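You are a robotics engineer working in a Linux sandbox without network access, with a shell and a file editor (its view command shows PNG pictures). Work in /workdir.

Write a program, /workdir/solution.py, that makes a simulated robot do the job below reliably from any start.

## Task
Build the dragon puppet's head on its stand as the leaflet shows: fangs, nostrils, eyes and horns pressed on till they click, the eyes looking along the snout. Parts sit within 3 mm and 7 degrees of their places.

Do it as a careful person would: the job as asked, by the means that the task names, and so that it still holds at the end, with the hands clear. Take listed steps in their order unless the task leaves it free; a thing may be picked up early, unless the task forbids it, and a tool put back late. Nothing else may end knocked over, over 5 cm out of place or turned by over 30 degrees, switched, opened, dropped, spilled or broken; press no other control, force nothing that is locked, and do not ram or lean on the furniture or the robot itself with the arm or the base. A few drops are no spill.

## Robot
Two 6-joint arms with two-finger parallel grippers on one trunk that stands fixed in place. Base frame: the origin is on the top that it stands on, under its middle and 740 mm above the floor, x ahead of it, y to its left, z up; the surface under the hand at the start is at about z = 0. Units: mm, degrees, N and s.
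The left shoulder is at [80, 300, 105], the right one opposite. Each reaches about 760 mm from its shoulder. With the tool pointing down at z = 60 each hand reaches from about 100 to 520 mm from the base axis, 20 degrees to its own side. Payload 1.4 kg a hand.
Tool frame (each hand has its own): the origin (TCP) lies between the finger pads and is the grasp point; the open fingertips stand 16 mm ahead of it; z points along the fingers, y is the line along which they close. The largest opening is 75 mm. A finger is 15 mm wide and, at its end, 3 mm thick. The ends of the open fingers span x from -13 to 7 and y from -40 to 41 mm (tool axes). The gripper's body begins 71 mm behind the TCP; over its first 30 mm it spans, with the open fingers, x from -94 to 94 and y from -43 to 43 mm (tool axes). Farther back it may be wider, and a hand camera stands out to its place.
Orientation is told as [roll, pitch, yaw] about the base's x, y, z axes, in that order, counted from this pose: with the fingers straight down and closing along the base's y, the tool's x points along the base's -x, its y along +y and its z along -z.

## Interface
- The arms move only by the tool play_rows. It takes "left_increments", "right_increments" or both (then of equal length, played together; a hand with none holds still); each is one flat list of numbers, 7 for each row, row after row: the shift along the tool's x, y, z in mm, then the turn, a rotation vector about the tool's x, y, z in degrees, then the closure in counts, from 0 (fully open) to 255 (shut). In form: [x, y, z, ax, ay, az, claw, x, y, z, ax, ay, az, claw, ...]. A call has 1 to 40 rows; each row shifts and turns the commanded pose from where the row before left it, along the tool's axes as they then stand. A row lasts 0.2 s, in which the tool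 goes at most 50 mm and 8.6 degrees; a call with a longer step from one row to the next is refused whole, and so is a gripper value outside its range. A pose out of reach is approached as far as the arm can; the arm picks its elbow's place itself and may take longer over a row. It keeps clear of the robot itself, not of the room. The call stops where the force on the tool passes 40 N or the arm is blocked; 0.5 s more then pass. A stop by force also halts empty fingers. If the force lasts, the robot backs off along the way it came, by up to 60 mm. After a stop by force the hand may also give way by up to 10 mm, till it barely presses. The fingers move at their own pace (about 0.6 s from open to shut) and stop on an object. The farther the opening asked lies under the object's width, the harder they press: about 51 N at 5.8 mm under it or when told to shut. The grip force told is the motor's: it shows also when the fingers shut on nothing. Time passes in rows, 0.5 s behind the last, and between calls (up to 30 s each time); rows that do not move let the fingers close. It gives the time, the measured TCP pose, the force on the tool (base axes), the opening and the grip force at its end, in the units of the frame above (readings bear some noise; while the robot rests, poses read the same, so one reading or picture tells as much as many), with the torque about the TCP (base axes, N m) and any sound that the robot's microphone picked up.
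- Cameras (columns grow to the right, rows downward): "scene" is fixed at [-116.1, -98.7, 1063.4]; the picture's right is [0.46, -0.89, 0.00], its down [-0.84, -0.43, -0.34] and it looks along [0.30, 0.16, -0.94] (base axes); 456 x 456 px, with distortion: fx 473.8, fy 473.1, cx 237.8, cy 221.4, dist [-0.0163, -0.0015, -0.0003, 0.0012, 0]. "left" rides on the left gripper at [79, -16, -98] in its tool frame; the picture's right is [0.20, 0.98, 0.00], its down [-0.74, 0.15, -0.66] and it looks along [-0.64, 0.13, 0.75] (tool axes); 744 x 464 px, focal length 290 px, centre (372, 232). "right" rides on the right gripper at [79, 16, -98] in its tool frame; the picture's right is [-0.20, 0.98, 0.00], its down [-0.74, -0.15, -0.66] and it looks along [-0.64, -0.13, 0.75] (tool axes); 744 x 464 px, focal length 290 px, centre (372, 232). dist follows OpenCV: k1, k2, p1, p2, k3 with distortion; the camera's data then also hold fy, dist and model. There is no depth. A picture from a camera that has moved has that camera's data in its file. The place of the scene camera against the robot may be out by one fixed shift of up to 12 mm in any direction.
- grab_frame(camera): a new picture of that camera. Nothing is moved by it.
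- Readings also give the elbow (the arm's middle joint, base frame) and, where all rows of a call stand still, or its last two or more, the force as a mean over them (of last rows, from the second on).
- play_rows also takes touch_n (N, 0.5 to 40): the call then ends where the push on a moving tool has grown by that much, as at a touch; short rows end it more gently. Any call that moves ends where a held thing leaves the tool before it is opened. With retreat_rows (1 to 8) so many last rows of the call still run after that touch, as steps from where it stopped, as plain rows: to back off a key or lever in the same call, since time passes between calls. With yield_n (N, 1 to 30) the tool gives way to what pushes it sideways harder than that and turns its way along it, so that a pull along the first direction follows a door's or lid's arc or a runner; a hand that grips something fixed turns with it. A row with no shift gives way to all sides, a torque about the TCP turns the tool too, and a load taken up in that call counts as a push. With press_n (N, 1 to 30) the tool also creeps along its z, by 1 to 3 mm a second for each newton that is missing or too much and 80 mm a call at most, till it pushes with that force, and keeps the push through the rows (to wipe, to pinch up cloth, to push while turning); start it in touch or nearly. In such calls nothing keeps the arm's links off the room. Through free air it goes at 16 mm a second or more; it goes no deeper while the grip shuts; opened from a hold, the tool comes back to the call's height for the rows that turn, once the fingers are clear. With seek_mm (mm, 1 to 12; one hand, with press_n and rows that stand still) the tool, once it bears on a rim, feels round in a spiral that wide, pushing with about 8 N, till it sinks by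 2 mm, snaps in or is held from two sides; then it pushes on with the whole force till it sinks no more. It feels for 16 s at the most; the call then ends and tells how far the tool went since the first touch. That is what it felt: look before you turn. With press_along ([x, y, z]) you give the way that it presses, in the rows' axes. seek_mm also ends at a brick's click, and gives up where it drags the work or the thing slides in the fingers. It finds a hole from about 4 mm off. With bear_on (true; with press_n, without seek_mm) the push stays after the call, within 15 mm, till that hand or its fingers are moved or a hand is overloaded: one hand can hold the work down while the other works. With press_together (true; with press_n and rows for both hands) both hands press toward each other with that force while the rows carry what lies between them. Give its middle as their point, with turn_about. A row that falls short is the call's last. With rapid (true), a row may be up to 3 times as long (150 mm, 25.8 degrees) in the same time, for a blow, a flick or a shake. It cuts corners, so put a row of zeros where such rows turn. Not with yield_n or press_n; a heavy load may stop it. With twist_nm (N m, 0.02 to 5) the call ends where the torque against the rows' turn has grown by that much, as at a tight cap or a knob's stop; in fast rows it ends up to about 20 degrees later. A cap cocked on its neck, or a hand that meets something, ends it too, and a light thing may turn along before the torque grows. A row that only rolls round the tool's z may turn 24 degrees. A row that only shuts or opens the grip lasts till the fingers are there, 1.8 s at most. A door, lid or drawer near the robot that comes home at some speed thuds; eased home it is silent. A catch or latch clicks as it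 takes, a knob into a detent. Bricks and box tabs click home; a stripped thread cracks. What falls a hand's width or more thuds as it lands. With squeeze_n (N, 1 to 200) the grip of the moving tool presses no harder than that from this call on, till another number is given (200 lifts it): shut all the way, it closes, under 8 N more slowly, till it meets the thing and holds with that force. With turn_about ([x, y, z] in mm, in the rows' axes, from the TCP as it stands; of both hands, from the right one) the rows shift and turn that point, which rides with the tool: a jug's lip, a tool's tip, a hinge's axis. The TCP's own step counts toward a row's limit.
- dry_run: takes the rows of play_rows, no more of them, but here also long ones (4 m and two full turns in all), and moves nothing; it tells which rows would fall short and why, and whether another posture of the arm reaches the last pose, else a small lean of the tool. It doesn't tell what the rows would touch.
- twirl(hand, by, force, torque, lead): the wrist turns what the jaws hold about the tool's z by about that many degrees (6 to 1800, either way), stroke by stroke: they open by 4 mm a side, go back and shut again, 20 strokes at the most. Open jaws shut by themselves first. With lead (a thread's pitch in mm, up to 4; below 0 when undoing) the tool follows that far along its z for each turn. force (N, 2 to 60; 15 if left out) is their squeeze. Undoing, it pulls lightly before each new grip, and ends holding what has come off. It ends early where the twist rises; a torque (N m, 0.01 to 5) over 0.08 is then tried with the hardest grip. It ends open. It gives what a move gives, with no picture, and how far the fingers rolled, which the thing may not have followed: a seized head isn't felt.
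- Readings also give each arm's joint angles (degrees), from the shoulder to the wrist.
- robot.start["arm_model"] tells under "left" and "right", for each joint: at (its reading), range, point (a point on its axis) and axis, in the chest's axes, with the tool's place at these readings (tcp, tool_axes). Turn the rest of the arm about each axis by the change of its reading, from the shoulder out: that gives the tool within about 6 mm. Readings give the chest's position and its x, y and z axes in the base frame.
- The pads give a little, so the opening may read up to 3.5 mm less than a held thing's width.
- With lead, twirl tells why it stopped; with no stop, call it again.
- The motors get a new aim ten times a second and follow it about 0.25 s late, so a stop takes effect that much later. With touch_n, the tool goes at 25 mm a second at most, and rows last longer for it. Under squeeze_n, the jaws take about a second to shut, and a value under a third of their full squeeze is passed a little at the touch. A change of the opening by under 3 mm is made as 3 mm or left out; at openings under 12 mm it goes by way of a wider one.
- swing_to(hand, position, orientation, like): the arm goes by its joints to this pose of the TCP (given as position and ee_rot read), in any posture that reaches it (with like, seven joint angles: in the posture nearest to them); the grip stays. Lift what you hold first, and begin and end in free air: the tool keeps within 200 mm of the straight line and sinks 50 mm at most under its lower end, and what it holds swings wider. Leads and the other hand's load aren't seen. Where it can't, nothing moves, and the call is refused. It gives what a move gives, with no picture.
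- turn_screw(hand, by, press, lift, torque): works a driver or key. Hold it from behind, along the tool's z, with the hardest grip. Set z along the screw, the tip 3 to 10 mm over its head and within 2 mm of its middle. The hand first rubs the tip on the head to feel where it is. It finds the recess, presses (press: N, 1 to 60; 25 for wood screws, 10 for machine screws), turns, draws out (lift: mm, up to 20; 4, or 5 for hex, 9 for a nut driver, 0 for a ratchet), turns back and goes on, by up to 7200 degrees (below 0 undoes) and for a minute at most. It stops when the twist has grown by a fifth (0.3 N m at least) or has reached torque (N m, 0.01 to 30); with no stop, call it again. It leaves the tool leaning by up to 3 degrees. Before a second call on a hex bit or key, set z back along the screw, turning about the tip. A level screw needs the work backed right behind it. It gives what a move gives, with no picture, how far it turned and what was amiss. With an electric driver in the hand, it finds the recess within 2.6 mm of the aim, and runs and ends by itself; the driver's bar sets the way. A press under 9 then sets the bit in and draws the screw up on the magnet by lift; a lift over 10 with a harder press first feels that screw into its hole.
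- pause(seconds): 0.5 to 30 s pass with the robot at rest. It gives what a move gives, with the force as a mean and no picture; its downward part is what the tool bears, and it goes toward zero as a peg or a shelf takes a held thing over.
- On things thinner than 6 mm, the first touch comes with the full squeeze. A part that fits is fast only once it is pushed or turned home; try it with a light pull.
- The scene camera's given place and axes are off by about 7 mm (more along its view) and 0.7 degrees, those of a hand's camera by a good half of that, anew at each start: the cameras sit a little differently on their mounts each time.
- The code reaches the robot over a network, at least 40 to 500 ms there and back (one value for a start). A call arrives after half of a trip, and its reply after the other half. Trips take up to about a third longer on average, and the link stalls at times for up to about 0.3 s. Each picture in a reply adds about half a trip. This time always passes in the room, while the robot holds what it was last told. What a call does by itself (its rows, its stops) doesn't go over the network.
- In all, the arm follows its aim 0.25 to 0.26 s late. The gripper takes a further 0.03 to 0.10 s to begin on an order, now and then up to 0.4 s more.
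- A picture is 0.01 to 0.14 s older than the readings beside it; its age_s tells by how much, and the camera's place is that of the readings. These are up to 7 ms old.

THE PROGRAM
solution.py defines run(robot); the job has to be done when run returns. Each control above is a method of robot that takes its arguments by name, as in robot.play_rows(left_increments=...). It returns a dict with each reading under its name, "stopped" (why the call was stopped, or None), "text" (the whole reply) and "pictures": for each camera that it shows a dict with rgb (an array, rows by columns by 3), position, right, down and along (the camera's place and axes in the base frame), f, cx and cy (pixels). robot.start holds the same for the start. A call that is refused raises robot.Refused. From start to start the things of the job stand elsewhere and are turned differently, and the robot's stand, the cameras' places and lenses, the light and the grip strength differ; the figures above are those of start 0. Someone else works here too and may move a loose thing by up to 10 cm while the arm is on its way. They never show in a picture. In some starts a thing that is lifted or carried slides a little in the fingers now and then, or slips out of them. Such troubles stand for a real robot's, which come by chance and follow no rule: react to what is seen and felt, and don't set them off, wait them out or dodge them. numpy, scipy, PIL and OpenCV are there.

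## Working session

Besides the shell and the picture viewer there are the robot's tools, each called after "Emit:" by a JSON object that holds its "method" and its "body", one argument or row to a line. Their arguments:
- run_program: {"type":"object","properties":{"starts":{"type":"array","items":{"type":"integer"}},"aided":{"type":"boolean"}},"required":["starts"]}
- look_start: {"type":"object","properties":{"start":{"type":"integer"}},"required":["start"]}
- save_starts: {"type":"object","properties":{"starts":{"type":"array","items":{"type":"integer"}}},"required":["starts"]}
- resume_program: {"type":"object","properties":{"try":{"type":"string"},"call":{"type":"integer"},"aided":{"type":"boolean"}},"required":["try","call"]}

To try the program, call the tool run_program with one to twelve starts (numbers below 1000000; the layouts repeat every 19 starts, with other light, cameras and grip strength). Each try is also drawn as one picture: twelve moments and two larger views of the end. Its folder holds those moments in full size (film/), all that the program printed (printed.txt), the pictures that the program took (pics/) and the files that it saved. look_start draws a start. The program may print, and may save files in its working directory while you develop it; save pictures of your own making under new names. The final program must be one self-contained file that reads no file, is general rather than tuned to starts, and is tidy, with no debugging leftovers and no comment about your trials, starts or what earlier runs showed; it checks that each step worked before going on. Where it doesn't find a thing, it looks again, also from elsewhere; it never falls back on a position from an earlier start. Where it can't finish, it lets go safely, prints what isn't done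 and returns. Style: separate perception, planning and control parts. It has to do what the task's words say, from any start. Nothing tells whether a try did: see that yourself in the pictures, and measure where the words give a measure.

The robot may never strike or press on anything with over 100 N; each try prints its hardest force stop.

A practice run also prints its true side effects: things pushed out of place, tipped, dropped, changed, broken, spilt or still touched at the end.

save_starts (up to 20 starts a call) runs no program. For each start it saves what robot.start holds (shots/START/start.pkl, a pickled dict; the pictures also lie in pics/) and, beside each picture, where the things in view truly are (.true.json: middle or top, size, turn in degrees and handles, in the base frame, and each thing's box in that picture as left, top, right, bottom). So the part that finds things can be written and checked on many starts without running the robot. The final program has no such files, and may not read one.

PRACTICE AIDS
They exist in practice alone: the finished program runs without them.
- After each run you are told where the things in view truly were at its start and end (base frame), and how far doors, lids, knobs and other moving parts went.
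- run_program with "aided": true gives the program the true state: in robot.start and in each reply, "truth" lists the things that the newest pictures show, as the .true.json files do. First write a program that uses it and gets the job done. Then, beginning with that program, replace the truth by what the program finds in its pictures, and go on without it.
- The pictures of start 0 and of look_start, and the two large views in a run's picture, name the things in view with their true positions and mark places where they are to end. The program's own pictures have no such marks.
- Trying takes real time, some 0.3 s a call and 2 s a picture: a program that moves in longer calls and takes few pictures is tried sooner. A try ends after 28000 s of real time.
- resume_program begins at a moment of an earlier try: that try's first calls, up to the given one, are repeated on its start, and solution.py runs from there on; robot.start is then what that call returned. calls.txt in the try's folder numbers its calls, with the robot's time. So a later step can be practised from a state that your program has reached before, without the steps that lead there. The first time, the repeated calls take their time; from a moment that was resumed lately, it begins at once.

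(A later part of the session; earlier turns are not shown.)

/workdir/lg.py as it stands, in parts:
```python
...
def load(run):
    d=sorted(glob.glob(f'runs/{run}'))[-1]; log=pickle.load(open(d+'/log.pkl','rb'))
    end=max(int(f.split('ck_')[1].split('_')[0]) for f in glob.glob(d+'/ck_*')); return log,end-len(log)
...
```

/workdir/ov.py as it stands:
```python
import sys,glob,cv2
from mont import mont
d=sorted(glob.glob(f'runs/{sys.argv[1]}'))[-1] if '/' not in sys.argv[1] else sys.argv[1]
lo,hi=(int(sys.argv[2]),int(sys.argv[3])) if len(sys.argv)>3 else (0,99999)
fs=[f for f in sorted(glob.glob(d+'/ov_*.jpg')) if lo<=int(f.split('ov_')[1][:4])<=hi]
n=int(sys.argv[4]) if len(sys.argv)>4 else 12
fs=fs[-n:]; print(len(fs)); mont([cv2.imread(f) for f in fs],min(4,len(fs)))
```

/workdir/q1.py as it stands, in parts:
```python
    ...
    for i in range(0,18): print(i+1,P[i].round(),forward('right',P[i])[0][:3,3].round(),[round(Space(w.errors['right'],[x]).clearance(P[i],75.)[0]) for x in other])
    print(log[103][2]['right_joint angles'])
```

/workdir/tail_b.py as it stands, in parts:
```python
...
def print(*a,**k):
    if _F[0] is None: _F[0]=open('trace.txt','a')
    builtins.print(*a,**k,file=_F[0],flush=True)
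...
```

```bash
cd /workdir && python3 lg.py 025_start2 92 108 | cut -c1-110; python3 - <<'E'
from lg import *
log,first=load('025_start2')
for i,(n,k,r) in enumerate(log,first+1):
    if i in (99,100): print(r['text'][:420].replace('\n',' | ')); print(r['right_joint angles'],r['left_joint angles'])
E
f(){ grep -v "REVIEW\|FINAL" runs/025_start$1/trace.txt | cut -c1-125; }; f 3 | sed -n 13,24p;  f 3 | sed -n 45,58p; python3 lg.py 025_start3 550 615 fang | cut -c1-150 | tail -22
```

```text
92 pic r
93 l 7 8mm [369.3  87.   96.2] o 51.9 F [ 0. -2. -1.]   
94 l 6 8mm [368.9  86.1  93.5] o 51.9 F [2. 0. 1.]   
95 l 3 0mm [368.7  87.7  92.7] o 57.9 F [-0. -1. -0.]   
96 l 13 31mm [368.1  93.6 124.9] o 57.9 F [-2.  2.  0.]   
97 pic l
98 pic r
99 r 40 990mm [292.7  42.3 146.8] o 75.0 F [-1. -2. -2.]   REACH
100 r 32 868mm [292.5  42.4 147. ] o 75.0 F [-0.  0. -1.]   REACH
101 r 39 1016mm [292.5  42.4 147. ] o 75.0 F [-1.  0. -0.]   REACH
102 r 36 785mm [292.5  42.4 147.1] o 75.0 F [ 0. -0. -0.]   REACH
103 r 37 857mm [292.6  42.4 147.1] o 75.0 F [-0. -0.  0.]   REACH
104 r 40 932mm [292.6  42.4 147.2] o 75.0 F [-0.  0. -1.]   REACH
105 r 40 952mm [292.6  42.4 147.2] o 75.0 F [-1. -1. -0.]   REACH
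106 r 33 899mm [292.6  42.4 147.3] o 75.0 F [-0.  0. -2.]   REACH
107 r 37 1045mm [292.7  42.4 147.3] o 75.0 F [ 0. -0. -1.]   REACH
108 r 34 901mm [292.7  42.5 147.4] o 75.0 F [ 0.  0. -0.]   REACH
t: 300.8 | left_position: [368.1, 93.6, 124.9] | left_ee_rot: [1.6, -2.4, -89.5] | left_contact_force: [-0.9, 1.3, 0.1] | left_moment: [-0.03, 0.01, 0.01] | left_opening: 57.9 | left_gripper_force: 0.1 | left_joint angles: [38.7, 25.8, 0.0, 72.6, 78.9, 89.2, -50.8] | left_elbow: [164.9, 216.0, 342.9] | right_position: [292.7, 42.3, 146.8] | right_ee_rot: [22.8, -38.5, -29.3] | right_contact_force: [-1.4, -1.9, -2.4] | right_moment: [0.0, -0
[64.9, 9.8, 0.0, 94.8, 49.9, 126.9, 77.6] [38.7, 25.8, 0.0, 72.6, 78.9, 89.2, -50.8]
t: 302.1 | left_position: [368.2, 93.6, 125.0] | left_ee_rot: [1.6, -2.4, -89.5] | left_contact_force: [0.1, -0.4, -0.9] | left_moment: [-0.03, 0.01, 0.02] | left_opening: 57.9 | left_gripper_force: 0.0 | left_joint angles: [38.7, 25.7, 0.0, 72.6, 78.9, 89.2, -50.8] | left_elbow: [164.9, 216.0, 342.9] | right_position: [292.5, 42.4, 147.0] | right_ee_rot: [22.8, -38.5, -29.3] | right_contact_force: [-0.3, 0.4, -1.4] | right_moment: [0.04, -
[64.9, 9.8, 0.0, 94.9, 49.9, 126.9, 77.6] [38.7, 25.7, 0.0, 72.6, 78.9, 89.2, -50.8]
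[155] fang left ground 6.4 lean 20 43 w 12.0 26.0 at [206. 341.  16.] to [371. 373.  12.]
[178] fang left seat 2.4 lean 13 13 w 12.0 26.0 at [371. 374.   9.] to [379. 148.  82.]
[225]   aligned [ 0.4 -0.5  8.4] [ 0.3 -0.2  0.1] F [-0. -0.  0.] 
[227]   wiggled [-1.1 -0.6  6.7] [ 0.3  1.1 -0.1] F [-2.  0.  3.] 
[228]   lowered [-0.8 -0.1  6.8] [ 0.3  1.2 -0.2] F [-1.  0.  5.] 
fang: the fang does not go in
[229] fang left seat 0.1 lean 15 14 w 12.0 26.0 at [380. 148.  89.] to [379. 148.  82.]
[239]   aligned [-0.6  0.2  7.7] [-0.6 -0.5  0.3] F [-1.  1. -0.] 
[241]   wiggled [-1.5  1.3  5.5] [ 0.6  1.5 -0.1] F [-2.  1.  2.] 
[242]   lowered [-1.   1.4  5.3] [ 0.5  1.  -0.1] F [-2.  1.  2.] 
fang: the fang does not go in
[243] fang left ground 3.7 lean 20 20 w 12.0 26.0 at [380. 147.  87.] to [327. 452.   9.]
CHECK fang 0.74 [0.7 0.2 0.4] [0.1 0.  0.2] [ 0.  -0.  -0.5 -0.2 -1.4  0.2]
[455] fang right ground 7.1 lean 13 5 w 12.0 21.0 at [248.  10.  15.] to [ 326. -306.   15.]
[484] fang right ground 5.6 lean 6 6 w 12.0 26.0 at [ 325. -306.   15.] to [134.  62.   6.]
[512] fang right seat 5.3 lean 13 76 w 12.0 17.5 at [134.  61.   7.] to [347. 188.  82.]
[560]   aligned [ 0.4 -0.1  8. ] [-0.3 -1.  -0. ] F [0. 2. 0.] 
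[562]   wiggled [0.3 1.2 3.9] [ 0.6 -0.5  0.2] F [-0.  2.  2.] 
[563]   lowered [1.5 0.3 3.7] [ 0.8 -0.5 -0.3] F [ 0. -1.  1.] 
fang: the fang does not go in
[564] fang right seat 2.3 lean 64 63 w 12.0 17.5 at [348. 189.  86.] to [347. 188.  82.]
[593]   aligned [0.7 1.  5.9] [-0.2 -6.8 -0. ] F [-1. -4. -1.] 
[594]   lowered [-0.6  1.3  0.3] [0.1 0.  0.1] F [-1. -1. -1.] 
CHECK fang 0.05 [ 0.5 -0.1 -0. ] [ 1.  -0.4  3.7] [-0.2  0.  -0.3  0.2 -0.7 -0.1]
[598] fang left seat 2.8 lean 10 10 w 12.0 26.0 at [346. 188.  83.] to [346. 188.  82.]
fang: the fang is not in the grip
565 fang [390. 182.  96.]y-157.0t6 [390. 142.  95.]y-169.0t6 [358. 182. 101.]y-149.0t13 [357. 142.  98.]y-172.0t6
566 fang [389. 182.  94.]y-157.0t5 [389. 142.  93.]y-169.0t5 [357. 182.  99.]y-162.0t13 [356. 142.  95.]y-172.0t5
568 fang [389. 182.  94.]y-157.0t5 [389. 142.  93.]y-169.0t5 [357. 182.  98.]y-162.0t13 [356. 142.  95.]y-172.0t5
570 fang [389. 182.  93.]y-157.0t5 [389. 142.  93.]y-169.0t5 [357. 182.  98.]y-161.0t11 [356. 142.  95.]y-172.0t5
571 fang [389. 182.  97.]y-157.0t4 [389. 142.  96.]y-169.0t4 [357. 181. 102.]y-161.0t11 [356. 142.  98.]y-172.0t4
572 fang [388. 182.  98.]y-157.0t4 [388. 142.  96.]y-169.0t4 [356. 181. 102.]y-161.0t11 [355. 142.  98.]y-172.0t4
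573 fang [388. 182.  97.]y-157.0t4 [389. 142.  96.]y-169.0t4 [356. 181. 102.]y-161.0t10 [356. 142.  97.]y-172.0t4
574 fang [388. 181.  99.]y-157.0t4 [388. 141.  97.]y-169.0t4 [356. 181. 103.]y-162.0t10 [355. 141.  98.]y-172.0t4
577 fang [388. 181. 100.]y-157.0t5 [389. 141.  98.]y-169.0t5 [357. 181. 105.]y-161.0t12 [356. 141.  99.]y-172.0t5
580 fang [387. 181. 102.]y-156.0t6 [388. 141.  99.]y-169.0t6 [355. 180. 108.]y-161.0t11 [355. 141. 102.]y-171.0t6
581 fang [388. 183.  91.]y-157.0t0 [388. 143.  91.]y-170.0t0 [356. 179. 110.]y-161.0t11 [355. 143.  91.]y-173.0t0
582 fang [388. 183.  91.]y-157.0t0 [388. 143.  91.]y-170.0t0 [355. 179. 110.]y-161.0t11 [355. 143.  91.]y-173.0t0
583 fang [388. 183.  91.]y-157.0t0 [388. 143.  91.]y-170.0t0 [355. 180. 111.]y-161.0t11 [355. 143.  91.]y-173.0t0
584 fang [388. 183.  91.]y-157.0t0 [388. 143.  91.]y-170.0t0 [355. 181. 109.]y-161.0t11 [355. 143.  91.]y-173.0t0
587 fang [388. 183.  91.]y-157.0t0 [388. 143.  91.]y-170.0t0 [355. 178. 107.]y-162.0t8 [355. 143.  91.]y-173.0t0
588 fang [388. 183.  91.]y-157.0t0 [388. 143.  91.]y-170.0t0 [356. 181. 108.]y-161.0t8 [355. 143.  91.]y-173.0t0
589 fang [388. 183.  91.]y-157.0t0 [388. 143.  91.]y-170.0t0 [355. 181. 107.]y-161.0t9 [355. 143.  91.]y-173.0t0
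590 fang [388. 183.  91.]y-157.0t0 [388. 143.  91.]y-170.0t0 [355. 180. 108.]y-161.0t8 [355. 143.  91.]y-173.0t0
591 fang [388. 183.  91.]y-157.0t0 [388. 143.  91.]y-170.0t0 [355. 182. 106.]y-161.0t9 [355. 143.  91.]y-173.0t0
594 fang [388. 183.  91.]y-157.0t0 [388. 143.  91.]y-170.0t0 [354. 183.  99.]y-160.0t15 [355. 143.  91.]y-173.0t0
595 fang [388. 183.  91.]y-157.0t0 [388. 143.  91.]y-170.0t0 [286. 190.  15.]y86.0t94 [355. 143.  91.]y-173.0t0
612 fang [388. 183.  91.]y-158.0t0 [388. 143.  91.]y-170.0t0 [286. 190.  15.]y86.0t94 [355. 143.  91.]y-173.0t0
```

```bash
cd /workdir && python3 - <<'E'
from lg import *
log,first=load('025_start2')
for i,(n,k,r) in enumerate(log,first+1):
    if i in (99,): print(r['text'][640:1300].replace('\n',' | '))
E
python3 lg.py 025_start3 205 243 fang | cut -c1-60 | awk '{print}' | tail -22;  python3 ov.py 025_start3 222 240 8
```

```text
row 4: the arm would meet the other arm; short by 27.0 mm and 3.0 degrees) | right joints allow a turn about the tool's z of: [40.0, -40.0] | chest position: [0.1, 0.2, 105.2] | chest axes: [[1.0, 0.0, 0.0], [0.0, 1.0, 0.0], [0.0, 0.0, 1.0]]
208 fang [289. 294.  15.]y67.0t90 [383. 144. 102.]y-132.0t8 
209 fang [289. 294.  15.]y67.0t90 [387. 143. 105.]y-132.0t7 
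210 fang [289. 294.  15.]y67.0t90 [386. 143. 103.]y-132.0t7 
213 fang [289. 294.  15.]y67.0t90 [385. 143. 101.]y-132.0t6 
214 fang [289. 294.  15.]y67.0t90 [384. 143. 103.]y-132.0t6 
215 fang [289. 294.  15.]y67.0t90 [385. 142. 103.]y-132.0t6 
216 fang [289. 294.  15.]y67.0t90 [384. 143. 102.]y-131.0t6 
217 fang [289. 294.  15.]y67.0t90 [386. 142. 102.]y-132.0t6 
220 fang [289. 294.  15.]y67.0t90 [386. 143. 102.]y-132.0t6 
221 fang [289. 294.  15.]y67.0t90 [385. 143. 102.]y-132.0t6 
222 fang [289. 294.  15.]y67.0t90 [385. 143. 102.]y-132.0t5 
226 fang [289. 294.  15.]y67.0t90 [385. 143. 101.]y-132.0t5 
227 fang [289. 294.  15.]y67.0t90 [386. 143. 101.]y-132.0t5 
228 fang [289. 294.  15.]y67.0t90 [386. 142. 100.]y-132.0t5 
229 fang [289. 294.  15.]y67.0t90 [385. 142. 109.]y-132.0t6 
230 fang [289. 294.  15.]y67.0t90 [386. 142. 109.]y-132.0t6 
231 fang [289. 294.  15.]y67.0t90 [385. 143. 110.]y-132.0t6 
235 fang [289. 294.  15.]y67.0t90 [388. 143.  99.]y-132.0t2 
236 fang [289. 294.  15.]y67.0t90 [387. 143. 100.]y-132.0t2 
237 fang [289. 294.  15.]y67.0t90 [388. 143.  99.]y-132.0t2 
240 fang [289. 294.  15.]y67.0t90 [388. 142.  97.]y-132.0t1 
243 fang [289. 294.  15.]y67.0t90 [388. 142. 108.]y-132.0t1 
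6
```

View /workdir/tmp/a.png

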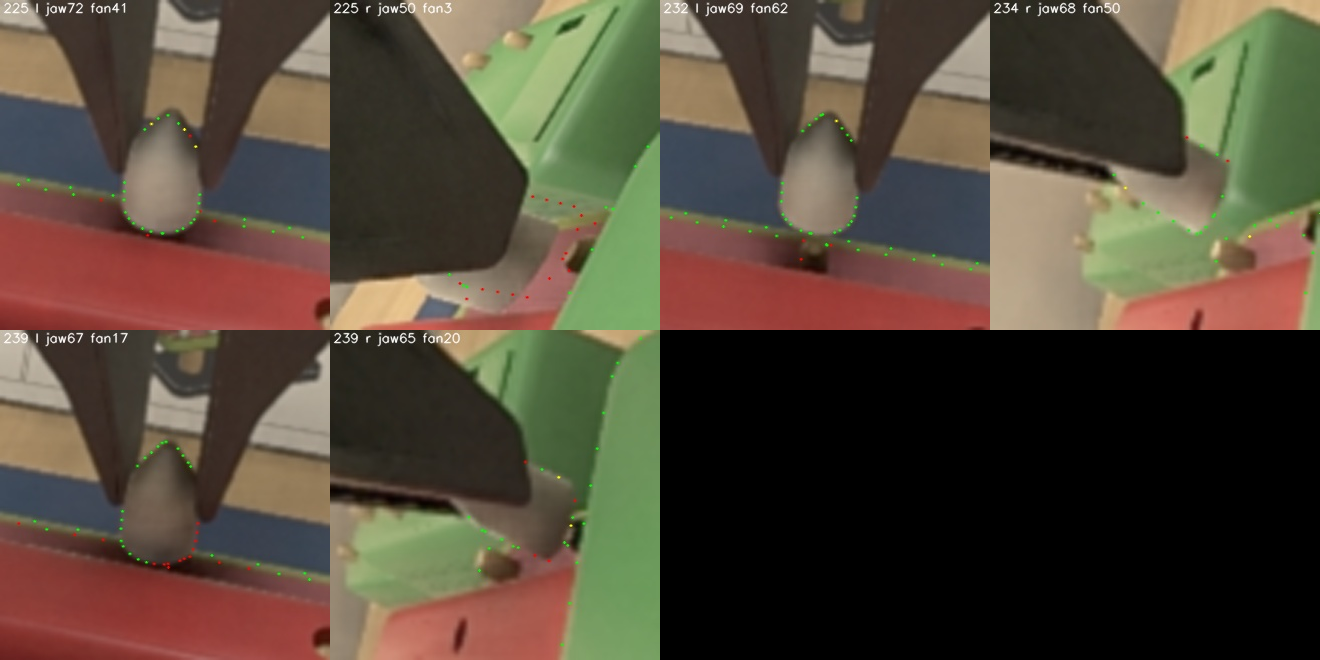

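```bash
cd /workdir && cat src/d_fitting.py
```

```text
# ======================================================================
# Perception: fitting outlines to the edges in pictures
# ======================================================================

class Unknown:
    """Numbers to be estimated, with what is believed of them beforehand."""

    def __init__(self, spread, expected=0.0):
        spread = np.asarray(spread, float)
        self.weight = np.diag(spread ** -2.0)
        self.expected = expected + np.zeros(len(spread))
        self.value = self.expected.copy()
        self.covariance = np.diag(spread ** 2.0)

    def hold(self, loosening):
        """Takes the estimate as the belief from now on, less sure by the given spread."""
        self.expected = self.value.copy()
        self.weight = np.linalg.inv(self.covariance + np.diag(np.square(loosening)))


def twists(axes, points):
    """Motion (turn, shift of the origin) for one degree about each axis through its point."""
    return np.radians(np.vstack([axes.T, np.cross(points, axes).T]))


def slides(axes):
    return np.vstack([np.zeros((3, len(axes))), axes.T])


class Frame:
    """A pose that may ride on a parent, and may be off by an unknown turn about a pivot and a shift."""

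    def __init__(self, nominal, error=None, pivot=(0, 0, 0), parent=None):
        self.nominal, self.error, self.parent = nominal, error, parent
        self.pivot = apply(nominal, pivot)

    def local(self):
        if self.error is None:
            return self.nominal
        return shifted(turned_about(self.nominal, turn(self.error.value[:3]), self.pivot), self.error.value[3:])

    def pose(self):
        return self.local() if self.parent is None else self.parent.pose() @ self.local()

    def rates(self):
        """For each unknown, how the frame moves with it."""
        out = [] if self.parent is None else self.parent.rates()
        if self.error is not None:
            above = np.eye(4) if self.parent is None else self.parent.pose()
            axes = above[:3, :3].T
            pivot = apply(above, self.pivot + self.error.value[3:])
            out = out + [(self.error, np.hstack([twists(axes, pivot), slides(axes)]))]
        return out


class ArmErrors:
    """How an arm and its camera truly lie against their readings."""

    def __init__(self, side, mount):
        self.side, self.mount = side, mount
        self.offsets = Unknown([1.5, 1.5, 1.5, 4.0, 3.0, 6.0])
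        self.footing = Unknown([1.0, 1.0, 0.01, 15.0, 15.0, 10.0])
        self.sag = Unknown([0.001, 0.02, 0.02, 0.08, 0.08, 0.001], [0, 0.04, 0.03, 0.25, 0.25, 0])
        self.slack = Unknown([0.05, 0.03, 0.001, 0.07, 0.07, 0.05], [0.11, 0.02, 0, 0.21, 0.2, 0.02])
        self.flange = Unknown([0.7, 0.7, 0.7])
        self.seating = Unknown([0.4, 0.4, 0.4, 3.0, 3.0, 3.0])
        self.ground = Frame(np.eye(4), self.footing, arm_base(side))
        self.unknowns = [self.offsets, self.footing, self.sag, self.slack, self.flange, self.seating]

    def loading(self, joints, headings=0.0):
        """Each joint's load, and to which side of its backlash (-1 to 1) the load or its last move has put it."""
        load = weight_torques(self.side, joints)
        return load, np.tanh(load / 0.25 - headings * np.array([3.0, 1.0, 0.0, 0.2, 0.2, 2.0]))

    def bend(self, load, lean):
        return self.offsets.value + self.sag.value * load + self.slack.value * lean

    def chain(self, true_joints):
        ground = self.ground.pose()
        tool, points, axes = forward(self.side, true_joints)
        return ground @ tool @ pose(None, self.flange.value), apply(ground, points), axes @ ground[:3, :3].T

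    def chain_at(self, joints):
        """Tool poses and joint places for readings of the joints."""
        return self.chain(joints + self.bend(*self.loading(joints)))

    def joints_for(self, tools, headings=0.0):
        """The readings at which the tool truly has these poses."""
        true_joints = backward(self.side, inverse(self.ground.pose()) @ tools @ pose(None, -self.flange.value))
        return true_joints - self.bend(*self.loading(true_joints - self.offsets.value - self.sag.value * weight_torques(self.side, true_joints), headings))


class ToolFrame:
    """The true pose of a tool at one reading of its joints."""

    def __init__(self, errors, joints, headings, play=0.0, spread=0.08):
        self.errors, self.joints, self.headings = errors, joints, headings
        self.load, self.lean = errors.loading(joints, headings)
        self.play = Unknown([spread] * 6, play)
        self.cache = None, None

    def chain(self):
        joints = self.joints + self.errors.bend(self.load, self.lean) + self.play.value
        key = np.r_[joints, self.errors.footing.value, self.errors.flange.value].tobytes()
        if self.cache[0] != key:
            self.cache = key, self.errors.chain(joints)
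        return self.cache[1]

    def pose(self):
        return self.chain()[0]

    def readings_for(self, tools):
        """The readings that take the tool from here through some nearby poses."""
        rough = self.errors.joints_for(tools, self.headings) - self.play.value
        headings, out = self.headings, []
        for before, after in zip([self.joints, *rough], rough):
            headings = np.clip(headings + (after - before) / 0.12, -1, 1)
            out.append(headings)
        return self.errors.joints_for(tools, np.array(out)) - self.play.value

    def rates(self):
        tool, points, axes = self.chain()
        e, joint = self.errors, twists(axes, points)
        return e.ground.rates() + [(e.offsets, joint), (e.sag, joint * self.load), (e.slack, joint * self.lean),
                                   (e.flange, slides(tool[:3, :3].T)), (self.play, joint)]


class Body:
    """A shape at a place.

    A part also has the merit with which it was recognised, and tells whether its pose is sure,
    on which seat it sits and whether it is home there.
    """
    merit, sure, seat, home = 0.0, True, None, False

    def __init__(self, kind, shape, frame):
        self.kind, self.shape, self.frame = kind, shape, frame

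    def pose(self):
        return self.frame.pose()

    def centre(self):
        return apply(self.pose(), self.shape.centre)


def tint(colour):
    """Redness and blueness against green, and brightness, all as logarithms."""
    log = np.log(colour + 4.0)
    return np.stack([log[..., 0] - log[..., 1], log[..., 2] - log[..., 1], np.log(colour.mean(-1) + 4.0)], -1)


def likeness(tints, paint):
    """How much (0 to 1) tints look like a paint."""
    (red, blue), end, width, darkest, brightest = PAINTS[paint]
    a, b, light = tints[..., 0] - red, tints[..., 1] - blue, tints[..., 2]
    da, db = end[0] - red, end[1] - blue
    share = np.clip((a * da + b * db) / (da * da + db * db), 0, 1)
    beyond = np.maximum(0, np.maximum(math.log(darkest) - light, light - math.log(brightest + 4)))
    distance = ((a - share * da) ** 2 + (b - share * db) ** 2) / width ** 2 + (beyond / 0.3) ** 2
    return 1 / (1 + distance * distance * distance)


class View:
    """A picture with its camera's frame and the bodies that were there when it was taken."""

    def __init__(self, image, focal, middle, frame, bodies=(), tool=None):
        self.image, self.focal, self.middle = image, focal, np.asarray(middle, float)
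        self.frame, self.bodies, self.tool = frame, list(bodies), tool
        self.size = np.array(image.shape[1::-1])

    def eye(self):
        return self.frame.pose()[:3, 3]

    def project(self, points, camera=None):
        """Pixels and depths of points."""
        camera = self.frame.pose() if camera is None else camera
        local = (np.asarray(points, float) - camera[:3, 3]) @ camera[:3, :3]
        return self.focal * local[..., :2] / np.maximum(local[..., 2:], 1.0) + self.middle, local[..., 2]

    def rays(self, pixels):
        flat = (np.asarray(pixels, float) - self.middle) / self.focal
        return unit(np.concatenate([flat, np.ones_like(flat[..., :1])], -1) @ self.frame.pose()[:3, :3].T)

    def on_level(self, pixels, height):
        """Where the rays through pixels meet a height."""
        rays, eye = self.rays(pixels), self.eye()
        return eye + rays * ((height - eye[2]) / np.minimum(rays[..., 2:], -1e-3))

    def frames(self, pixels, depth, border=4):
        return (depth > 15) & (pixels >= border).all(-1) & (pixels < self.size - 1 - border).all(-1)

    def colours(self, pixels):
        shape = pixels.shape[:-1]
        if not pixels.size:
            return np.zeros(shape + (3,), np.float32)
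        maps = pixels.reshape(-1, shape[-1], 2).astype(np.float32)
        return cv2.remap(self.image, maps, None, cv2.INTER_LINEAR, borderMode=cv2.BORDER_REPLICATE).reshape(shape + (3,))


def hidden(eye, points, placed, skip=None, owners=None):
    """Which points cannot be seen from eye; placed lists (shape, pose). A point's own hull is passed over."""
    out = np.zeros(len(points), bool)
    lengths = norm(points - eye)
    rays = (points - eye) / lengths[:, None]

    def near(centre, radius):
        along = np.clip(rays @ (centre - eye), 0, lengths)
        return norm(eye + rays * along[:, None] - centre) < radius

    for index, (shape, frame) in enumerate(placed):
        close = near(apply(frame, shape.centre), shape.radius) & ~out
        if not close.any():
            continue
        back = inverse(frame)
        local, local_eye = apply(back, points), apply(back, eye)
        for number, hull in enumerate(shape.hulls):
            test = close & ~out
            if len(shape.hulls) > 1:
                test &= near(apply(frame, hull.centre), hull.radius)
            if index == skip:
                test &= owners != number
            if test.any():
                out[test] = hull.blocks(local_eye, local[test])
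    return out


class Outline:
    """Points on the visible outline of a body in a view, and the picture's edges next to them."""

    def __init__(self, view, body, placed, spacing=3.0, most=260):
        self.view, self.body = view, body
        camera, frame = view.frame.pose(), body.pose()
        eye = apply(inverse(frame), camera[:3, 3])
        features = body.shape.hulls + body.shape.marks
        pieces = [feature.outline(eye) + (number,) for number, feature in enumerate(features) if feature.paint]
        start, end, inside = (np.vstack([piece[k] for piece in pieces]) for k in range(3))
        owner = np.concatenate([np.full(len(piece[0]), piece[3]) for piece in pieces])
        sight = (start + end) / 2 - eye
        lengths = view.focal * norm(np.cross(end - start, sight)) / np.maximum((sight * sight).sum(1), 100.0)
        lengths = np.where(lengths > 120, np.sqrt(120 * lengths), lengths)
        total = np.cumsum(lengths)
        step = max(spacing, total[-1] / most) if len(total) else spacing
        along = np.arange(step / 2, total[-1] if len(total) else 0, step)
        edge = np.searchsorted(total, along)
        share = 1 - (total[edge] - along) / lengths[edge]
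        start, end, inside, owner = start[edge], end[edge], inside[edge], owner[edge]
        local = start + (end - start) * share[:, None]
        outward = unit(np.cross(end - start, local - eye))
        outward *= np.where(((local - inside) * outward).sum(1) < 0, -1, 1)[:, None]
        points, outward = apply(frame, local), outward @ frame[:3, :3].T
        pixels, depth = view.project(points, camera)
        keep = np.nonzero(view.frames(pixels, depth))[0]
        self.framed = len(keep)
        if len(keep):
            sight = camera[:3, 3] - points[keep]
            lifted = points[keep] + 1.2 * unit(sight)
            aside = outward[keep] * (1.6 * depth[keep] / view.focal)[:, None]
            own = next((k for k, (shape, other) in enumerate(placed)
                        if shape is body.shape and np.array_equal(other, frame)), None)
            on_mark = (owner[keep] >= len(body.shape.hulls))[:, None]
            covered = hidden(camera[:3, 3], np.vstack([lifted + aside * ~on_mark, lifted - aside * ~on_mark]),
                             placed, own, np.tile(owner[keep], 2))
            keep = keep[~covered.reshape(2, -1).any(0)]
        self.start, self.end, self.share = start[keep], end[keep], share[keep]
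        self.local, self.owner, self.pixels = local[keep], owner[keep], pixels[keep]
        self.normals = unit((outward[keep] @ camera[:3, :3])[:, :2])
        self.paints = np.array([feature.paint or "" for feature in features])[self.owner]
        self.offsets, self.trust = np.zeros(len(keep)), np.zeros(len(keep))

    def search(self, width):
        """Finds, across the outline, the likeliest edge that has the body's paint on its inner side."""
        if not len(self.local):
            return self
        grain = 0.5 if width < 7 else 1.0
        steps = np.arange(-math.ceil(width) - 3, math.ceil(width) + 3.01, grain)
        lines = self.pixels[:, None] + self.normals[:, None] * steps[:, None]
        along = (self.normals @ [[0, 1], [-1, 0]])[:, None] * 0.8
        colour = sum(self.view.colours(lines + k * along) for k in (-1, 0, 1)) / 3
        one, two = int(1 / grain), int(2 / grain)
        change = np.zeros_like(colour)
        change[:, one:-one] = colour[:, 2 * one:] - colour[:, :-2 * one]
        grey = change.mean(-1, keepdims=True)
        strength = np.sqrt(0.7 * grey[..., 0] ** 2 + ((change - grey) ** 2).sum(-1))
        tints, like = tint(colour), np.zeros(strength.shape)
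        for paint in set(self.paints):
            like[self.paints == paint] = likeness(tints[self.paints == paint], paint)
        # In the shade, white takes on the tint of the table.
        like[self.paints == "white"] += 0.5 * likeness(tints[self.paints == "white"], "shaded")
        core = slice(two, -two)
        inner = np.minimum(np.maximum(like[:, :-2 * two], like[:, two - one:-two - one] * 0.5), 1)
        outer = np.minimum(like[:, 2 * two:], 1)
        contrast = strength[:, core] / (colour[:, core].mean(-1) + 40)
        peak = ((strength[:, core] >= strength[:, two - 1:-two - 1])
                & (strength[:, core] > strength[:, two + 1:len(steps) - two + 1]))
        quality = peak * inner * (1 - 0.6 * outer) * contrast ** 2 / (contrast ** 2 + 0.1 ** 2)
        best = (quality * np.exp(-0.5 * (steps[core] / (0.7 * width)) ** 2)).argmax(1)
        rows = np.arange(len(best))
        low, mid, high = (strength[rows, best + two + k * one] for k in (-1, 0, 1))
        self.offsets = steps[best + two] + np.clip(0.5 * (low - high) / np.minimum(low - 2 * mid + high, -1e-6), -0.6, 0.6)
        self.trust = np.where(quality[rows, best] > 0.12, quality[rows, best], 0)
        self.targets = self.pixels + self.normals * self.offsets[:, None]
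        return self

    def misfit(self):
        """How far the outline lies beyond the edges (pixels), and how that grows as the body moves."""
        camera = self.view.frame.pose()
        points = apply(self.body.pose(), self.local)
        pixels, depth = self.view.project(points, camera)
        flat = (pixels - self.view.middle) / self.view.focal
        pull = np.c_[self.normals, -(self.normals * flat).sum(1)] * (self.view.focal / np.maximum(depth, 1))[:, None]
        pull = pull @ camera[:3, :3].T
        return ((pixels - self.targets) * self.normals).sum(1), np.c_[np.cross(points, pull), pull]

    def agreeing(self, within=1.2):
        return (self.trust > 0) & (np.abs(self.offsets) < within)


def outlines(view, bodies, width, **options):
    """The searched outlines of those bodies that show in the view."""
    placed = [(body.shape, body.pose()) for body in view.bodies]
    camera, out = view.frame.pose(), []
    for body in bodies:
        if body not in view.bodies:
            continue
        local = apply(inverse(camera), body.centre())
        if (np.abs(local[:2]) - 1.6 * body.shape.radius < local[2] * view.size / view.focal * 0.55).all():
            outline = Outline(view, body, placed, **options)
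            if len(outline.local):
                out.append(outline.search(width))
    return out


class Equations:
    """Normal equations of a least-squares step in some unknowns."""

    def __init__(self, unknowns):
        self.unknowns = list({id(unknown): unknown for unknown in unknowns}.values())
        ends = np.cumsum([0] + [len(unknown.value) for unknown in self.unknowns])
        self.slots = {id(u): slice(a, b) for u, a, b in zip(self.unknowns, ends, ends[1:])}
        self.matrix, self.gradient = np.zeros((ends[-1], ends[-1])), np.zeros(ends[-1])
        for unknown in self.unknowns:
            slot = self.slots[id(unknown)]
            self.matrix[slot, slot] = unknown.weight
            self.gradient[slot] = unknown.weight @ (unknown.value - unknown.expected)

    def motion(self, frame):
        out = np.zeros((6, len(self.gradient)))
        for unknown, rate in frame.rates():
            if id(unknown) in self.slots:
                out[:, self.slots[id(unknown)]] += rate
        return out

    def add(self, misfit, rows, weights, motion):
        used = np.nonzero(np.abs(motion).max(0) > 1e-9)[0]
        motion, weighted = motion[:, used], rows.T * weights
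        self.matrix[np.ix_(used, used)] += motion.T @ (weighted @ rows) @ motion
        self.gradient[used] += motion.T @ (weighted @ misfit)

    def solve(self):
        covariance = np.linalg.inv(self.matrix)
        step = -covariance @ self.gradient
        for unknown in self.unknowns:
            slot = self.slots[id(unknown)]
            unknown.value = unknown.value + step[slot]
            unknown.covariance = covariance[slot, slot]


def edge_weights(outline, misfit, scale):
    """Weights of an outline's edges. Their errors are alike, so many count for less than their number."""
    weights = outline.trust / (1 + (misfit / scale) ** 2) ** 2
    return weights / (0.35 ** 2 + 0.1 * scale ** 2) / (1 + weights.sum() / 60)


def adjust(views, bodies, unknowns, widths=(6, 4, 2.5, 2), **options):
    """Moves the unknowns till the outlines of the bodies lie on the edges of the views."""
    found = []
    for width in widths:
        found = [outline for view in views for outline in outlines(view, bodies, width, **options)]
        for scale in (width, 0.6 * width, 0.4 * width):
            equations = Equations(unknowns)
            cameras = {id(view): equations.motion(view.frame) for view in views}
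            for outline in found:
                misfit, rows = outline.misfit()
                motion = equations.motion(outline.body.frame) - cameras[id(outline.view)]
                equations.add(misfit, rows, edge_weights(outline, misfit, scale), motion)
            equations.solve()
    for outline in found:
        outline.offsets = -outline.misfit()[0]
    return found


def gone(found, view, body):
    """Whether a view that should show a body shows nothing of it."""
    own = [outline for outline in found if outline.view is view and outline.body is body]
    return sum(len(outline.trust) for outline in own) > 15 and agreement(own) < 0.04


def agreement(found):
    """The share of the outlines that lies on edges of the right paint."""
    return sum((o.trust * o.agreeing()).sum() for o in found) / (2 + sum(len(o.trust) for o in found))
```

```bash
cd /workdir && cat src/d_search.py
```

```text
# ======================================================================
# Perception: finding things by their paint
# ======================================================================

def grid(*ranges):
    return np.stack(np.meshgrid(*ranges, indexing="ij"), -1)


def covered(view, bodies, margin=2):
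    """The pixels that the bodies cover."""
    mask, back = np.zeros(view.image.shape[:2], np.uint8), inverse(view.frame.pose())
    for body in bodies:
        local = back @ body.pose()
        for hull in body.shape.hulls:
            start, end = (apply(local, points) for points in hull.ends)
            cut = (start[:, 2] > 12) != (end[:, 2] > 12)
            share = (12 - start[cut, 2:]) / (end[cut, 2:] - start[cut, 2:])
            points = np.vstack([start[start[:, 2] > 12], end[end[:, 2] > 12], start[cut] + share * (end - start)[cut]])
            if len(points) > 2:
                pixels = np.clip(view.focal * points[:, :2] / points[:, 2:] + view.middle, -3e4, 3e4)
                cv2.fillConvexPoly(mask, cv2.convexHull(pixels.round().astype(np.int32)), 1)
    return cv2.dilate(mask, np.ones((2 * margin + 1,) * 2, np.uint8)) > 0


class Witnesses:
    """Views that are asked which paint lies at a point. They say nothing where a known body is in the way."""

    def __init__(self, views, ground=()):
        self.views = views
        self.masks = [covered(view, [body for body in view.bodies if body not in ground]) for view in views]

    def add(self, body):
        for view, mask in zip(self.views, self.masks):
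            view.bodies.append(body)
            mask |= covered(view, [body])

    def tints(self, points):
        """For each view: which of the points it shows, their tints and the weight of its word."""
        for view, mask in zip(self.views, self.masks):
            pixels, depth = view.project(points)
            shown = np.nonzero(view.frames(pixels, depth, 1) & (depth < 650))[0]
            columns, rows = pixels[shown].round().astype(int).T
            free = ~mask[rows, columns]
            yield shown[free], tint(view.image[rows[free], columns[free]]), np.minimum(300 / depth[shown[free]], 1.5)

    def painted(self, points, paints):
        """How sure it is (0 to 1) that each point lies in something of these paints."""
        flat = points.reshape(-1, 3)
        total, count = np.full(len(flat), 0.7 * math.log(0.3)), np.full(len(flat), 0.7)
        for shown, tints, weight in self.tints(flat):
            like = np.max([likeness(tints, paint) for paint in paints], 0)
            total[shown] += weight * np.log(0.15 + 0.85 * like)
            count[shown] += weight
        return np.exp(total / count).reshape(points.shape[:-1])


@functools.cache
def probes(kind):
    """The size of the cells in which a kind is looked for, points in its bulk, and points just beside it."""
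    shape, paints = SHAPES[kind], LOOKS[kind].paints
    cell = float(np.clip(shape.radius / 20, 1.5, 5.0))
    hulls = [hull for hull in shape.hulls if hull.paint in paints] or shape.hulls
    skin = np.vstack([hull.skin(1.2 * cell) for hull in hulls])
    inside = np.vstack([hull.inside + (hull.skin(2 * cell) - hull.inside) * np.maximum(0, 1 - 0.8 * cell / hull.half)
                        for hull in hulls])
    around = np.vstack([skin + 1.7 * cell * unit(RANDOM.normal(size=skin.shape)) for _ in range(8)])
    around = RANDOM.permutation(around[shape.outside(around) > 1.1 * cell])[:500]
    beside = [around[(around @ up > (shape.points @ up).min()) & (shape.outside(around - 2.2 * cell * up) > 0.3 * cell)][:80]
              for up in LOOKS[kind].ups]
    return cell, RANDOM.permutation(inside)[:110], beside


def sightings(witnesses, kind, cells, ground):
    """Places among cells (a level grid) that show the kind's paint, the likeliest first."""
    floor = cells + ground(cells)[..., None] * Z
    sure = np.max([witnesses.painted(floor + height * Z, LOOKS[kind].paints) for height in LOOKS[kind].levels], 0)
    shape, spacing = SHAPES[kind], norm(cells[1, 0] - cells[0, 0])
    sure = cv2.GaussianBlur(sure, (0, 0), max(0.4, (shape.high - shape.low).min() / 5 / spacing))
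    places = []
    while sure.max() > 0.38 and len(places) < 12:
        place = peak = floor[np.unravel_index(sure.argmax(), sure.shape)]
        for _ in range(3):
            weight = np.maximum(sure - 0.36, 0) * (norm((floor - place)[..., :2]) < shape.radius + 3)
            place = (floor * weight[..., None]).sum((0, 1)) / weight.sum()
        places.append(place)
        sure[np.minimum(*(norm((floor - point)[..., :2]) for point in (place, peak))) < 0.8 * shape.radius + 7] = 0
    return places


def guesses(witnesses, kind, place, ground, reach):
    """The poses within reach of a place at which the kind fills its paint best."""
    shape, (paints, ups, lifts, _) = SHAPES[kind], LOOKS[kind]
    cell, inside, beside = probes(kind)
    half = shape.radius + reach + 3 * cell
    across = np.arange(-half, half + cell, cell)
    origin = np.array([place[0] - half, place[1] - half, -2 * cell])
    tall = max(np.ptp(shape.points @ up) for up in ups) + max(lifts) + place[2] + 14 + 5 * cell
    sure = witnesses.painted(grid(across + place[0], across + place[1], np.arange(0, tall, cell) + origin[2]), paints)
    steps = np.arange(-7, 8) * math.ceil(reach / cell / 7)
    steps = grid(steps, steps, [0]).reshape(-1, 3)
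    centres = np.r_[place[:2], 0] + steps[norm(steps) * cell <= reach] * cell
    yaws = turns_about(Z, np.arange(0, 360, float(np.clip(100 * cell / shape.radius, 5, 15))))
    strides = np.array(sure.strides) // sure.itemsize
    options = []
    for (number, up), lift in itertools.product(enumerate(ups), lifts):
        rotations = yaws @ turn_onto(up, Z)
        middles = centres + (ground(centres) + lift + shape.centre @ up - (shape.points @ up).min())[:, None] * Z
        base = ((middles - origin) / cell).round().astype(int) @ strides
        offsets = [((points - shape.centre) @ rotations.transpose(0, 2, 1) / cell).round().astype(int) @ strides
                   for points in (inside, beside[number])]
        filled, spilt = (sure.take(offset[:, None] + base[:, None], mode="clip").mean(-1) for offset in offsets)
        score = np.where(filled > 0.4, filled - 0.7 * spilt, 0)
        for index in np.nonzero(score.max(1) > 0)[0]:
            middle = middles[score[index].argmax()]
            options.append((score[index].max(), number, pose(rotations[index], middle - rotations[index] @ shape.centre)))
    options.sort(key=lambda option: -option[0])
    chosen = []
    for score, number, frame in options:
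        if score < 0.55 * options[0][0] or len(chosen) == 7:
            break
        rivals = [other for same, other in chosen if same == number or len(ups) > 5]
        if sum(same == number for same, _ in chosen) < 2 and all(unlikeness(kind, frame, other) > 0.25 for other in rivals):
            chosen.append((number, frame))
    return [frame for _, frame in chosen]


def unlikeness(kind, a, b):
    """How far apart two poses of a kind are, in its own radii, leaving out turns that change nothing."""
    shape = SHAPES[kind]
    ends = shape.centre + shape.radius * (np.array([Z, -Z]) if kind in TURNED else np.eye(3))
    return min(norm(apply(a, ends) - apply(b @ same, ends)).max() for same in sameness(kind)) / shape.radius


def loose_body(kind, frame, turns=10.0, shift=8.0):
    return Body(kind, SHAPES[kind], Frame(frame, Unknown([turns] * 3 + [shift] * 3), SHAPES[kind].centre))


def try_fit(views, body, widths=(6, 4, 2.5)):
    """Fits a body that the views do not know yet, and gives its outlines. The views stay as they were."""
    plays = [view.tool.play for view in views]
    before = [play.value for play in plays]
    for view in views:
        view.bodies.append(body)
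    found = adjust(views, [body], [body.frame.error] + plays, widths, most=120)
    for view, play, value in zip(views, plays, before):
        view.bodies.remove(body)
        play.value = value
    return found


def afloat(body, ground):
    """How far a body's lowest point is over the ground."""
    points = apply(body.pose(), body.shape.points)
    return (points[:, 2] - ground(points)).min()


def rate(views, body, ground, widths):
    """Fits a body and sets its merit: how well it agrees with the views and lies as such a thing does."""
    found = try_fit(views, body, widths)
    astray = min(abs(afloat(body, ground) - lift) for lift in LOOKS[body.kind].lifts)
    body.merit = agreement(found) + 0.03 * (body.pose()[2, 2] > 0.9) - 0.03 * np.clip(astray - 2.5, 0, 5)
    body.sure = body.kind != "eye" or sum((o.agreeing() & (o.paints == "iris")).sum() for o in found) > 14
    return body


def nearest_views(witnesses, point, count):
    """The views that show a point best."""
    shown = [(-weight[0], index) for index, (seen, _, weight) in enumerate(witnesses.tints(point[None])) if len(seen)]
    return [witnesses.views[index] for _, index in sorted(shown)[:count]]


def turn_gaze(views, body):
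    """Spins an eye about its neck till its iris lies where the views show one."""
    ring = apply(pose(turn_onto(Z, GAZE), EYE_MIDDLE), level(circle(5.5, count=12), 10.5))
    spun = body.pose() @ poses(turns_about(Z, np.arange(0, 360, 8.0)), np.zeros(3))
    points = ring @ spun[:, :3, :3].transpose(0, 2, 1) + spun[:, None, :3, 3]
    score = np.zeros(len(spun))
    for view in views:
        pixels, depth = view.project(points)
        facing = (unit(points - apply(body.pose(), EYE_MIDDLE)) * unit(view.eye() - points)).sum(-1) > 0.25
        tints = tint(view.colours(pixels))
        score += ((likeness(tints, "iris") - 0.5 * likeness(tints, "white")) * facing * view.frames(pixels, depth)).sum(1)
    return loose_body("eye", spun[score.argmax()])


def recognise(witnesses, kind, place, ground, reach):
    """The body of this kind that suits the pictures best near a place, or None. Its merit is 0 to 1."""
    first = max(6.0, 2.4 * probes(kind)[0])
    options = []
    for frame in guesses(witnesses, kind, place, ground, reach):
        body = loose_body(kind, frame)
        views = nearest_views(witnesses, body.centre(), 7)
        if kind == "eye":
            body = turn_gaze(views, body)
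        options.append(rate(views, body, ground, np.geomspace(first, 2.5, 3 + (first > 8))))
    return max(options, key=lambda body: body.merit, default=None)


def discover(witnesses, wanted, cells, ground):
    """Bodies among the cells, up to the wanted number of each of some look-alike kinds. The witnesses learn them."""
    options = [recognise(witnesses, kind, place, ground, 6 + 0.5 * SHAPES[kind].radius)
               for kind in wanted if wanted[kind]
               for place in sightings(witnesses, kind, cells, ground)[:sum(wanted.values()) + 3]]
    bodies = []
    for body in sorted(filter(None, options), key=lambda body: -body.merit):
        apart = all(other.shape.outside(apply(inverse(other.pose()) @ body.pose(), probes(body.kind)[1])).min() > -0.5
                    for other in bodies)
        if body.merit > 0.28 and apart and sum(other.kind == body.kind for other in bodies) < wanted[body.kind]:
            bodies.append(body)
            witnesses.add(body)
    return bodies


def find_leaflet(views, mat):
    """The leaflet, which leans somewhere behind the mat, or None."""
    options = []
    for x, y in itertools.product((35, 90), (0, -70, 70, -140, 140)):
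        body = loose_body("leaflet", mat @ pose(turn(30 * Y), [MAT_HALF[0] + x, y, -MAT_TOP]))
        body.frame.error = Unknown([0.01, 2, 6, 40, 60, 1])
        body.merit = agreement(try_fit(views, body, (30, 18, 10, 5, 3)))
        options.append(body)
        if body.merit > 0.4:
            break
    return max((body for body in options if body.merit > 0.25), key=lambda body: body.merit, default=None)


def wooden_blocks(witnesses, cells):
    """Boxes round whatever wood stands on the cells (a level grid) and is not a known body."""
    heights = np.arange(3.0, 46.0, 3.0)
    wood = witnesses.painted(cells[:, :, None] + heights[:, None] * Z, ("wood",)) > 0.55
    tops = np.where(wood[..., :2].any(-1), 3.0 + 3.0 * wood.sum(-1), 0)
    count, labels = cv2.connectedComponents(cv2.dilate((tops > 0).astype(np.uint8), np.ones((3, 3), np.uint8)))
    boxes = []
    for label in range(1, count):
        inside = (labels == label) & (tops > 0)
        if inside.sum() > 3 and np.percentile(tops[inside], 75) > 7:
            centre, size, yaw = cv2.minAreaRect(cells[inside][:, :2].astype(np.float32))
            x, y = np.array(size) / 2 + 2.5
            shape = Shape([Hull(block(-x, x, -y, y, 0, np.percentile(tops[inside], 75) + 2))])
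            boxes.append(Body("block", shape, Frame(pose(turn(yaw * Z), [*centre, cells[0, 0, 2]]))))
    return boxes
```

```bash
cd /workdir && f(){ grep -v "REVIEW\|FINAL" runs/025_start$1/trace.txt | cut -c1-115; }; echo == 5; f 5 | grep -v "aligned\|^CHECK\|^     " | sed -n 4,75p | awk 'BEGIN{p=""} {if($0!=p)print; p=$0}' | head -70
```

```text
== 5
[95]   lowered [ 0.   0.5 -0.4] [ 0.2 -0.   0. ] F [-1.  1. -0.] 
[107] tongue left seat 3.7 lean 1 1 w 15.8 24.8 at [252. 420.   9.] to [368. 157.  81.]
[136]   lowered [ 0.4  0.3 -0.3] [-0.2  0.1 -0. ] F [2. 1. 4.] 
[140] tongue left seat 4.0 lean 1 1 w 15.8 24.8 at [368. 157.  83.] to [368. 157.  82.]
[164] fang left ground 7.5 lean 32 32 w 12.0 26.0 at [295. 403.  15.] to [257. 243.  12.]
[191] fang left seat 2.3 lean 7 7 w 12.0 26.0 at [255. 245.   9.] to [384. 136.  82.]
[232]   lowered [-0.  -0.5  1.1] [0.  0.1 0.2] F [ 1. -0.  3.] 
[237]   pressed [ 0.4  0.2 -0. ] [ 0.1 -0.2 -0. ] F [-0. -0. -1.] ['snap']
[249] fang right ground 6.2 lean 16 48 w 12.0 26.0 at [251.  22.  15.] to [227. 244.  12.]
[281] fang left seat 2.2 lean 7 7 w 12.0 26.0 at [224. 244.   9.] to [384. 176.  82.]
[305]   lowered [-0.5 -0.1  1.1] [ 0.1 -0.3 -0.1] F [1. 0. 3.] 
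[319]   pressed [ 0.  -1.   0.1] [ 0.8 -0.5  0.2] F [-1. -0. -1.] ['snap']
[331] fang left ground 4.9 lean 1 1 w 12.0 26.0 at [211. 335.  15.] to [236.  81.  15.]
[354] fang right seat 3.1 lean 15 74 w 12.0 26.0 at [237.  82.  16.] to [350. 137.  82.]
[400]   wiggled [-0.4  1.9 10. ] [ 1.3 -0.7 -0.1] F [-0. -1.  2.] 
[401]   lowered [-0.8  3.2 10.1] [ 1.4 -0.8  0. ] F [-1. -1.  4.] 
fang: the fang does not go in
[402] fang right ground 4.9 lean 87 4 w 12.0 26.0 at [350. 141.  92.] to [ 262. -120.   15.]
[416] fang right seat 3.1 lean 15 74 w 12.0 26.0 at [ 262. -120.   16.] to [350. 138.  82.]
[460]   wiggled [-1.9  2.3 16. ] [ 1.7 -0.7  0.1] F [-6. -5. 12.] 
[461]   lowered [-1.8  3.  15.2] [ 1.4 -0.4 -0. ] F [-7. -3. 12.] 
fang: the fang does not go in
[462] fang right ground 4.6 lean 89 2 w 12.0 26.0 at [349. 141.  97.] to [ 250. -136.   15.]
[479] fang right seat 3.2 lean 16 74 w 12.0 26.0 at [ 250. -137.   16.] to [350. 138.  82.]
[525]   wiggled [-0.4  1.2  1.9] [ 0.  -0.3  0.1] F [-0. -0.  1.] 
[526]   lowered [0.6 0.4 1.8] [ 0.3 -0.4 -0.3] F [-1. -1.  1.] 
[530] fang left seat 3.2 lean 8 8 w 12.0 21.0 at [350. 138.  82.] to [350. 138.  81.]
[552]   pressed [-0.4 -0.5  1.1] [ 0.2 -0.3 -0. ] F [-1.  1.  1.] ['snap']
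[564] fang right ground 5.0 lean 1 0 w 12.0 26.0 at [169. -41.   6.] to [ 287. -152.   15.]
[593] fang right seat 3.2 lean 17 74 w 12.0 26.0 at [ 286. -152.   15.] to [351. 177.  82.]
[626]   wiggled [-0.2  0.4  1.3] [ 0.3 -0.3 -0.2] F [1. 0. 0.] 
[627]   lowered [-0.7  1.1  1. ] [ 0.2 -0.4  0. ] F [-0.  1.  2.] 
[631] fang left seat 2.7 lean 12 12 w 12.0 26.0 at [351. 177.  82.] to [351. 177.  81.]
fang: the right arm does not get there
[634] fang left seat 2.8 lean 9 9 w 12.0 26.0 at [351. 177.  82.] to [351. 177.  81.]
fang: no clear path
[635] fang left seat 2.7 lean 12 12 w 12.0 26.0 at [351. 177.  82.] to [351. 177.  81.]
fang: the right arm does not get there
[638] fang left seat 2.7 lean 12 12 w 12.0 26.0 at [351. 177.  82.] to [351. 177.  81.]
fang: no clear path
[639] fang left seat 2.8 lean 9 9 w 12.0 26.0 at [351. 177.  82.] to [351. 177.  81.]
fang: no clear path
[640] fang left seat 2.7 lean 12 12 w 12.0 26.0 at [351. 177.  82.] to [351. 177.  81.]
fang: the right arm does not get there
[643] fang left seat 2.7 lean 12 12 w 12.0 26.0 at [351. 177.  82.] to [351. 177.  81.]
fang: the right arm does not get there
[646] fang left seat 2.8 lean 9 9 w 12.0 26.0 at [351. 177.  82.] to [351. 177.  81.]
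fang: the right arm does not get there
[649] fang left seat 3.0 lean 6 6 w 12.0 26.0 at [351. 177.  82.] to [351. 177.  81.]
fang: the right arm does not get there
[652] fang left seat 2.8 lean 9 9 w 12.0 26.0 at [351. 177.  82.] to [351. 177.  81.]
fang: no clear path
[653] GAVE UP the fang is not in place
[662] skull left hand 5.1 lean 4 70 w 21.8 45.8 at [482. 312.  30.] to [227. -65. 135.]
skull: no clear path
[680] skull left hand 4.1 lean 67 46 w 21.8 45.8 at [228. -53. 119.] to [318.   1. 185.]
[705] skull right seat 0.3 lean 52 19 w 56.0 70.0 at [321.  -1. 184.] to [366.  87.  85.]
[721]   lowered [-1.3  1.4  1. ] [0.2 0.  0. ] F [ 0.  2. -0.] 
[725] skull left seat 0.6 lean 21 21 w 56.0 70.0 at [366.  85.  87.] to [366.  85.  86.]
[751] pin right seat 2.5 lean 12 73 w 15.8 24.8 at [298. -16.  12.] to [386. -14.  91.]
[794]   wiggled [-3.3 -1.8 45.3] [-0.3  1.1  0.2] F [-1. -2. -1.] 
[795]   lowered [-3.6 -1.9 44.4] [-0.1  1.3  0.2] F [-2. -1. -1.] 
[799] pin left seat 1.1 lean 88 88 w 15.8 29.8 at [386. -14.  92.] to [387. -14.  92.]
pin: the pin is not in the grip
[820] pin left seat 1.1 lean 88 88 w 15.8 29.8 at [386. -14.  92.] to [387. -14.  92.]
pin: the pin is not in the grip
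[840] pin right seat 1.1 lean 86 86 w 15.8 29.8 at [386. -14.  92.] to [387. -14.  92.]
pin: the pin is not in the grip
[862] pin right seat 1.1 lean 86 86 w 15.8 29.8 at [386. -14.  92.] to [387. -14.  92.]
pin: the pin is not in the grip
```

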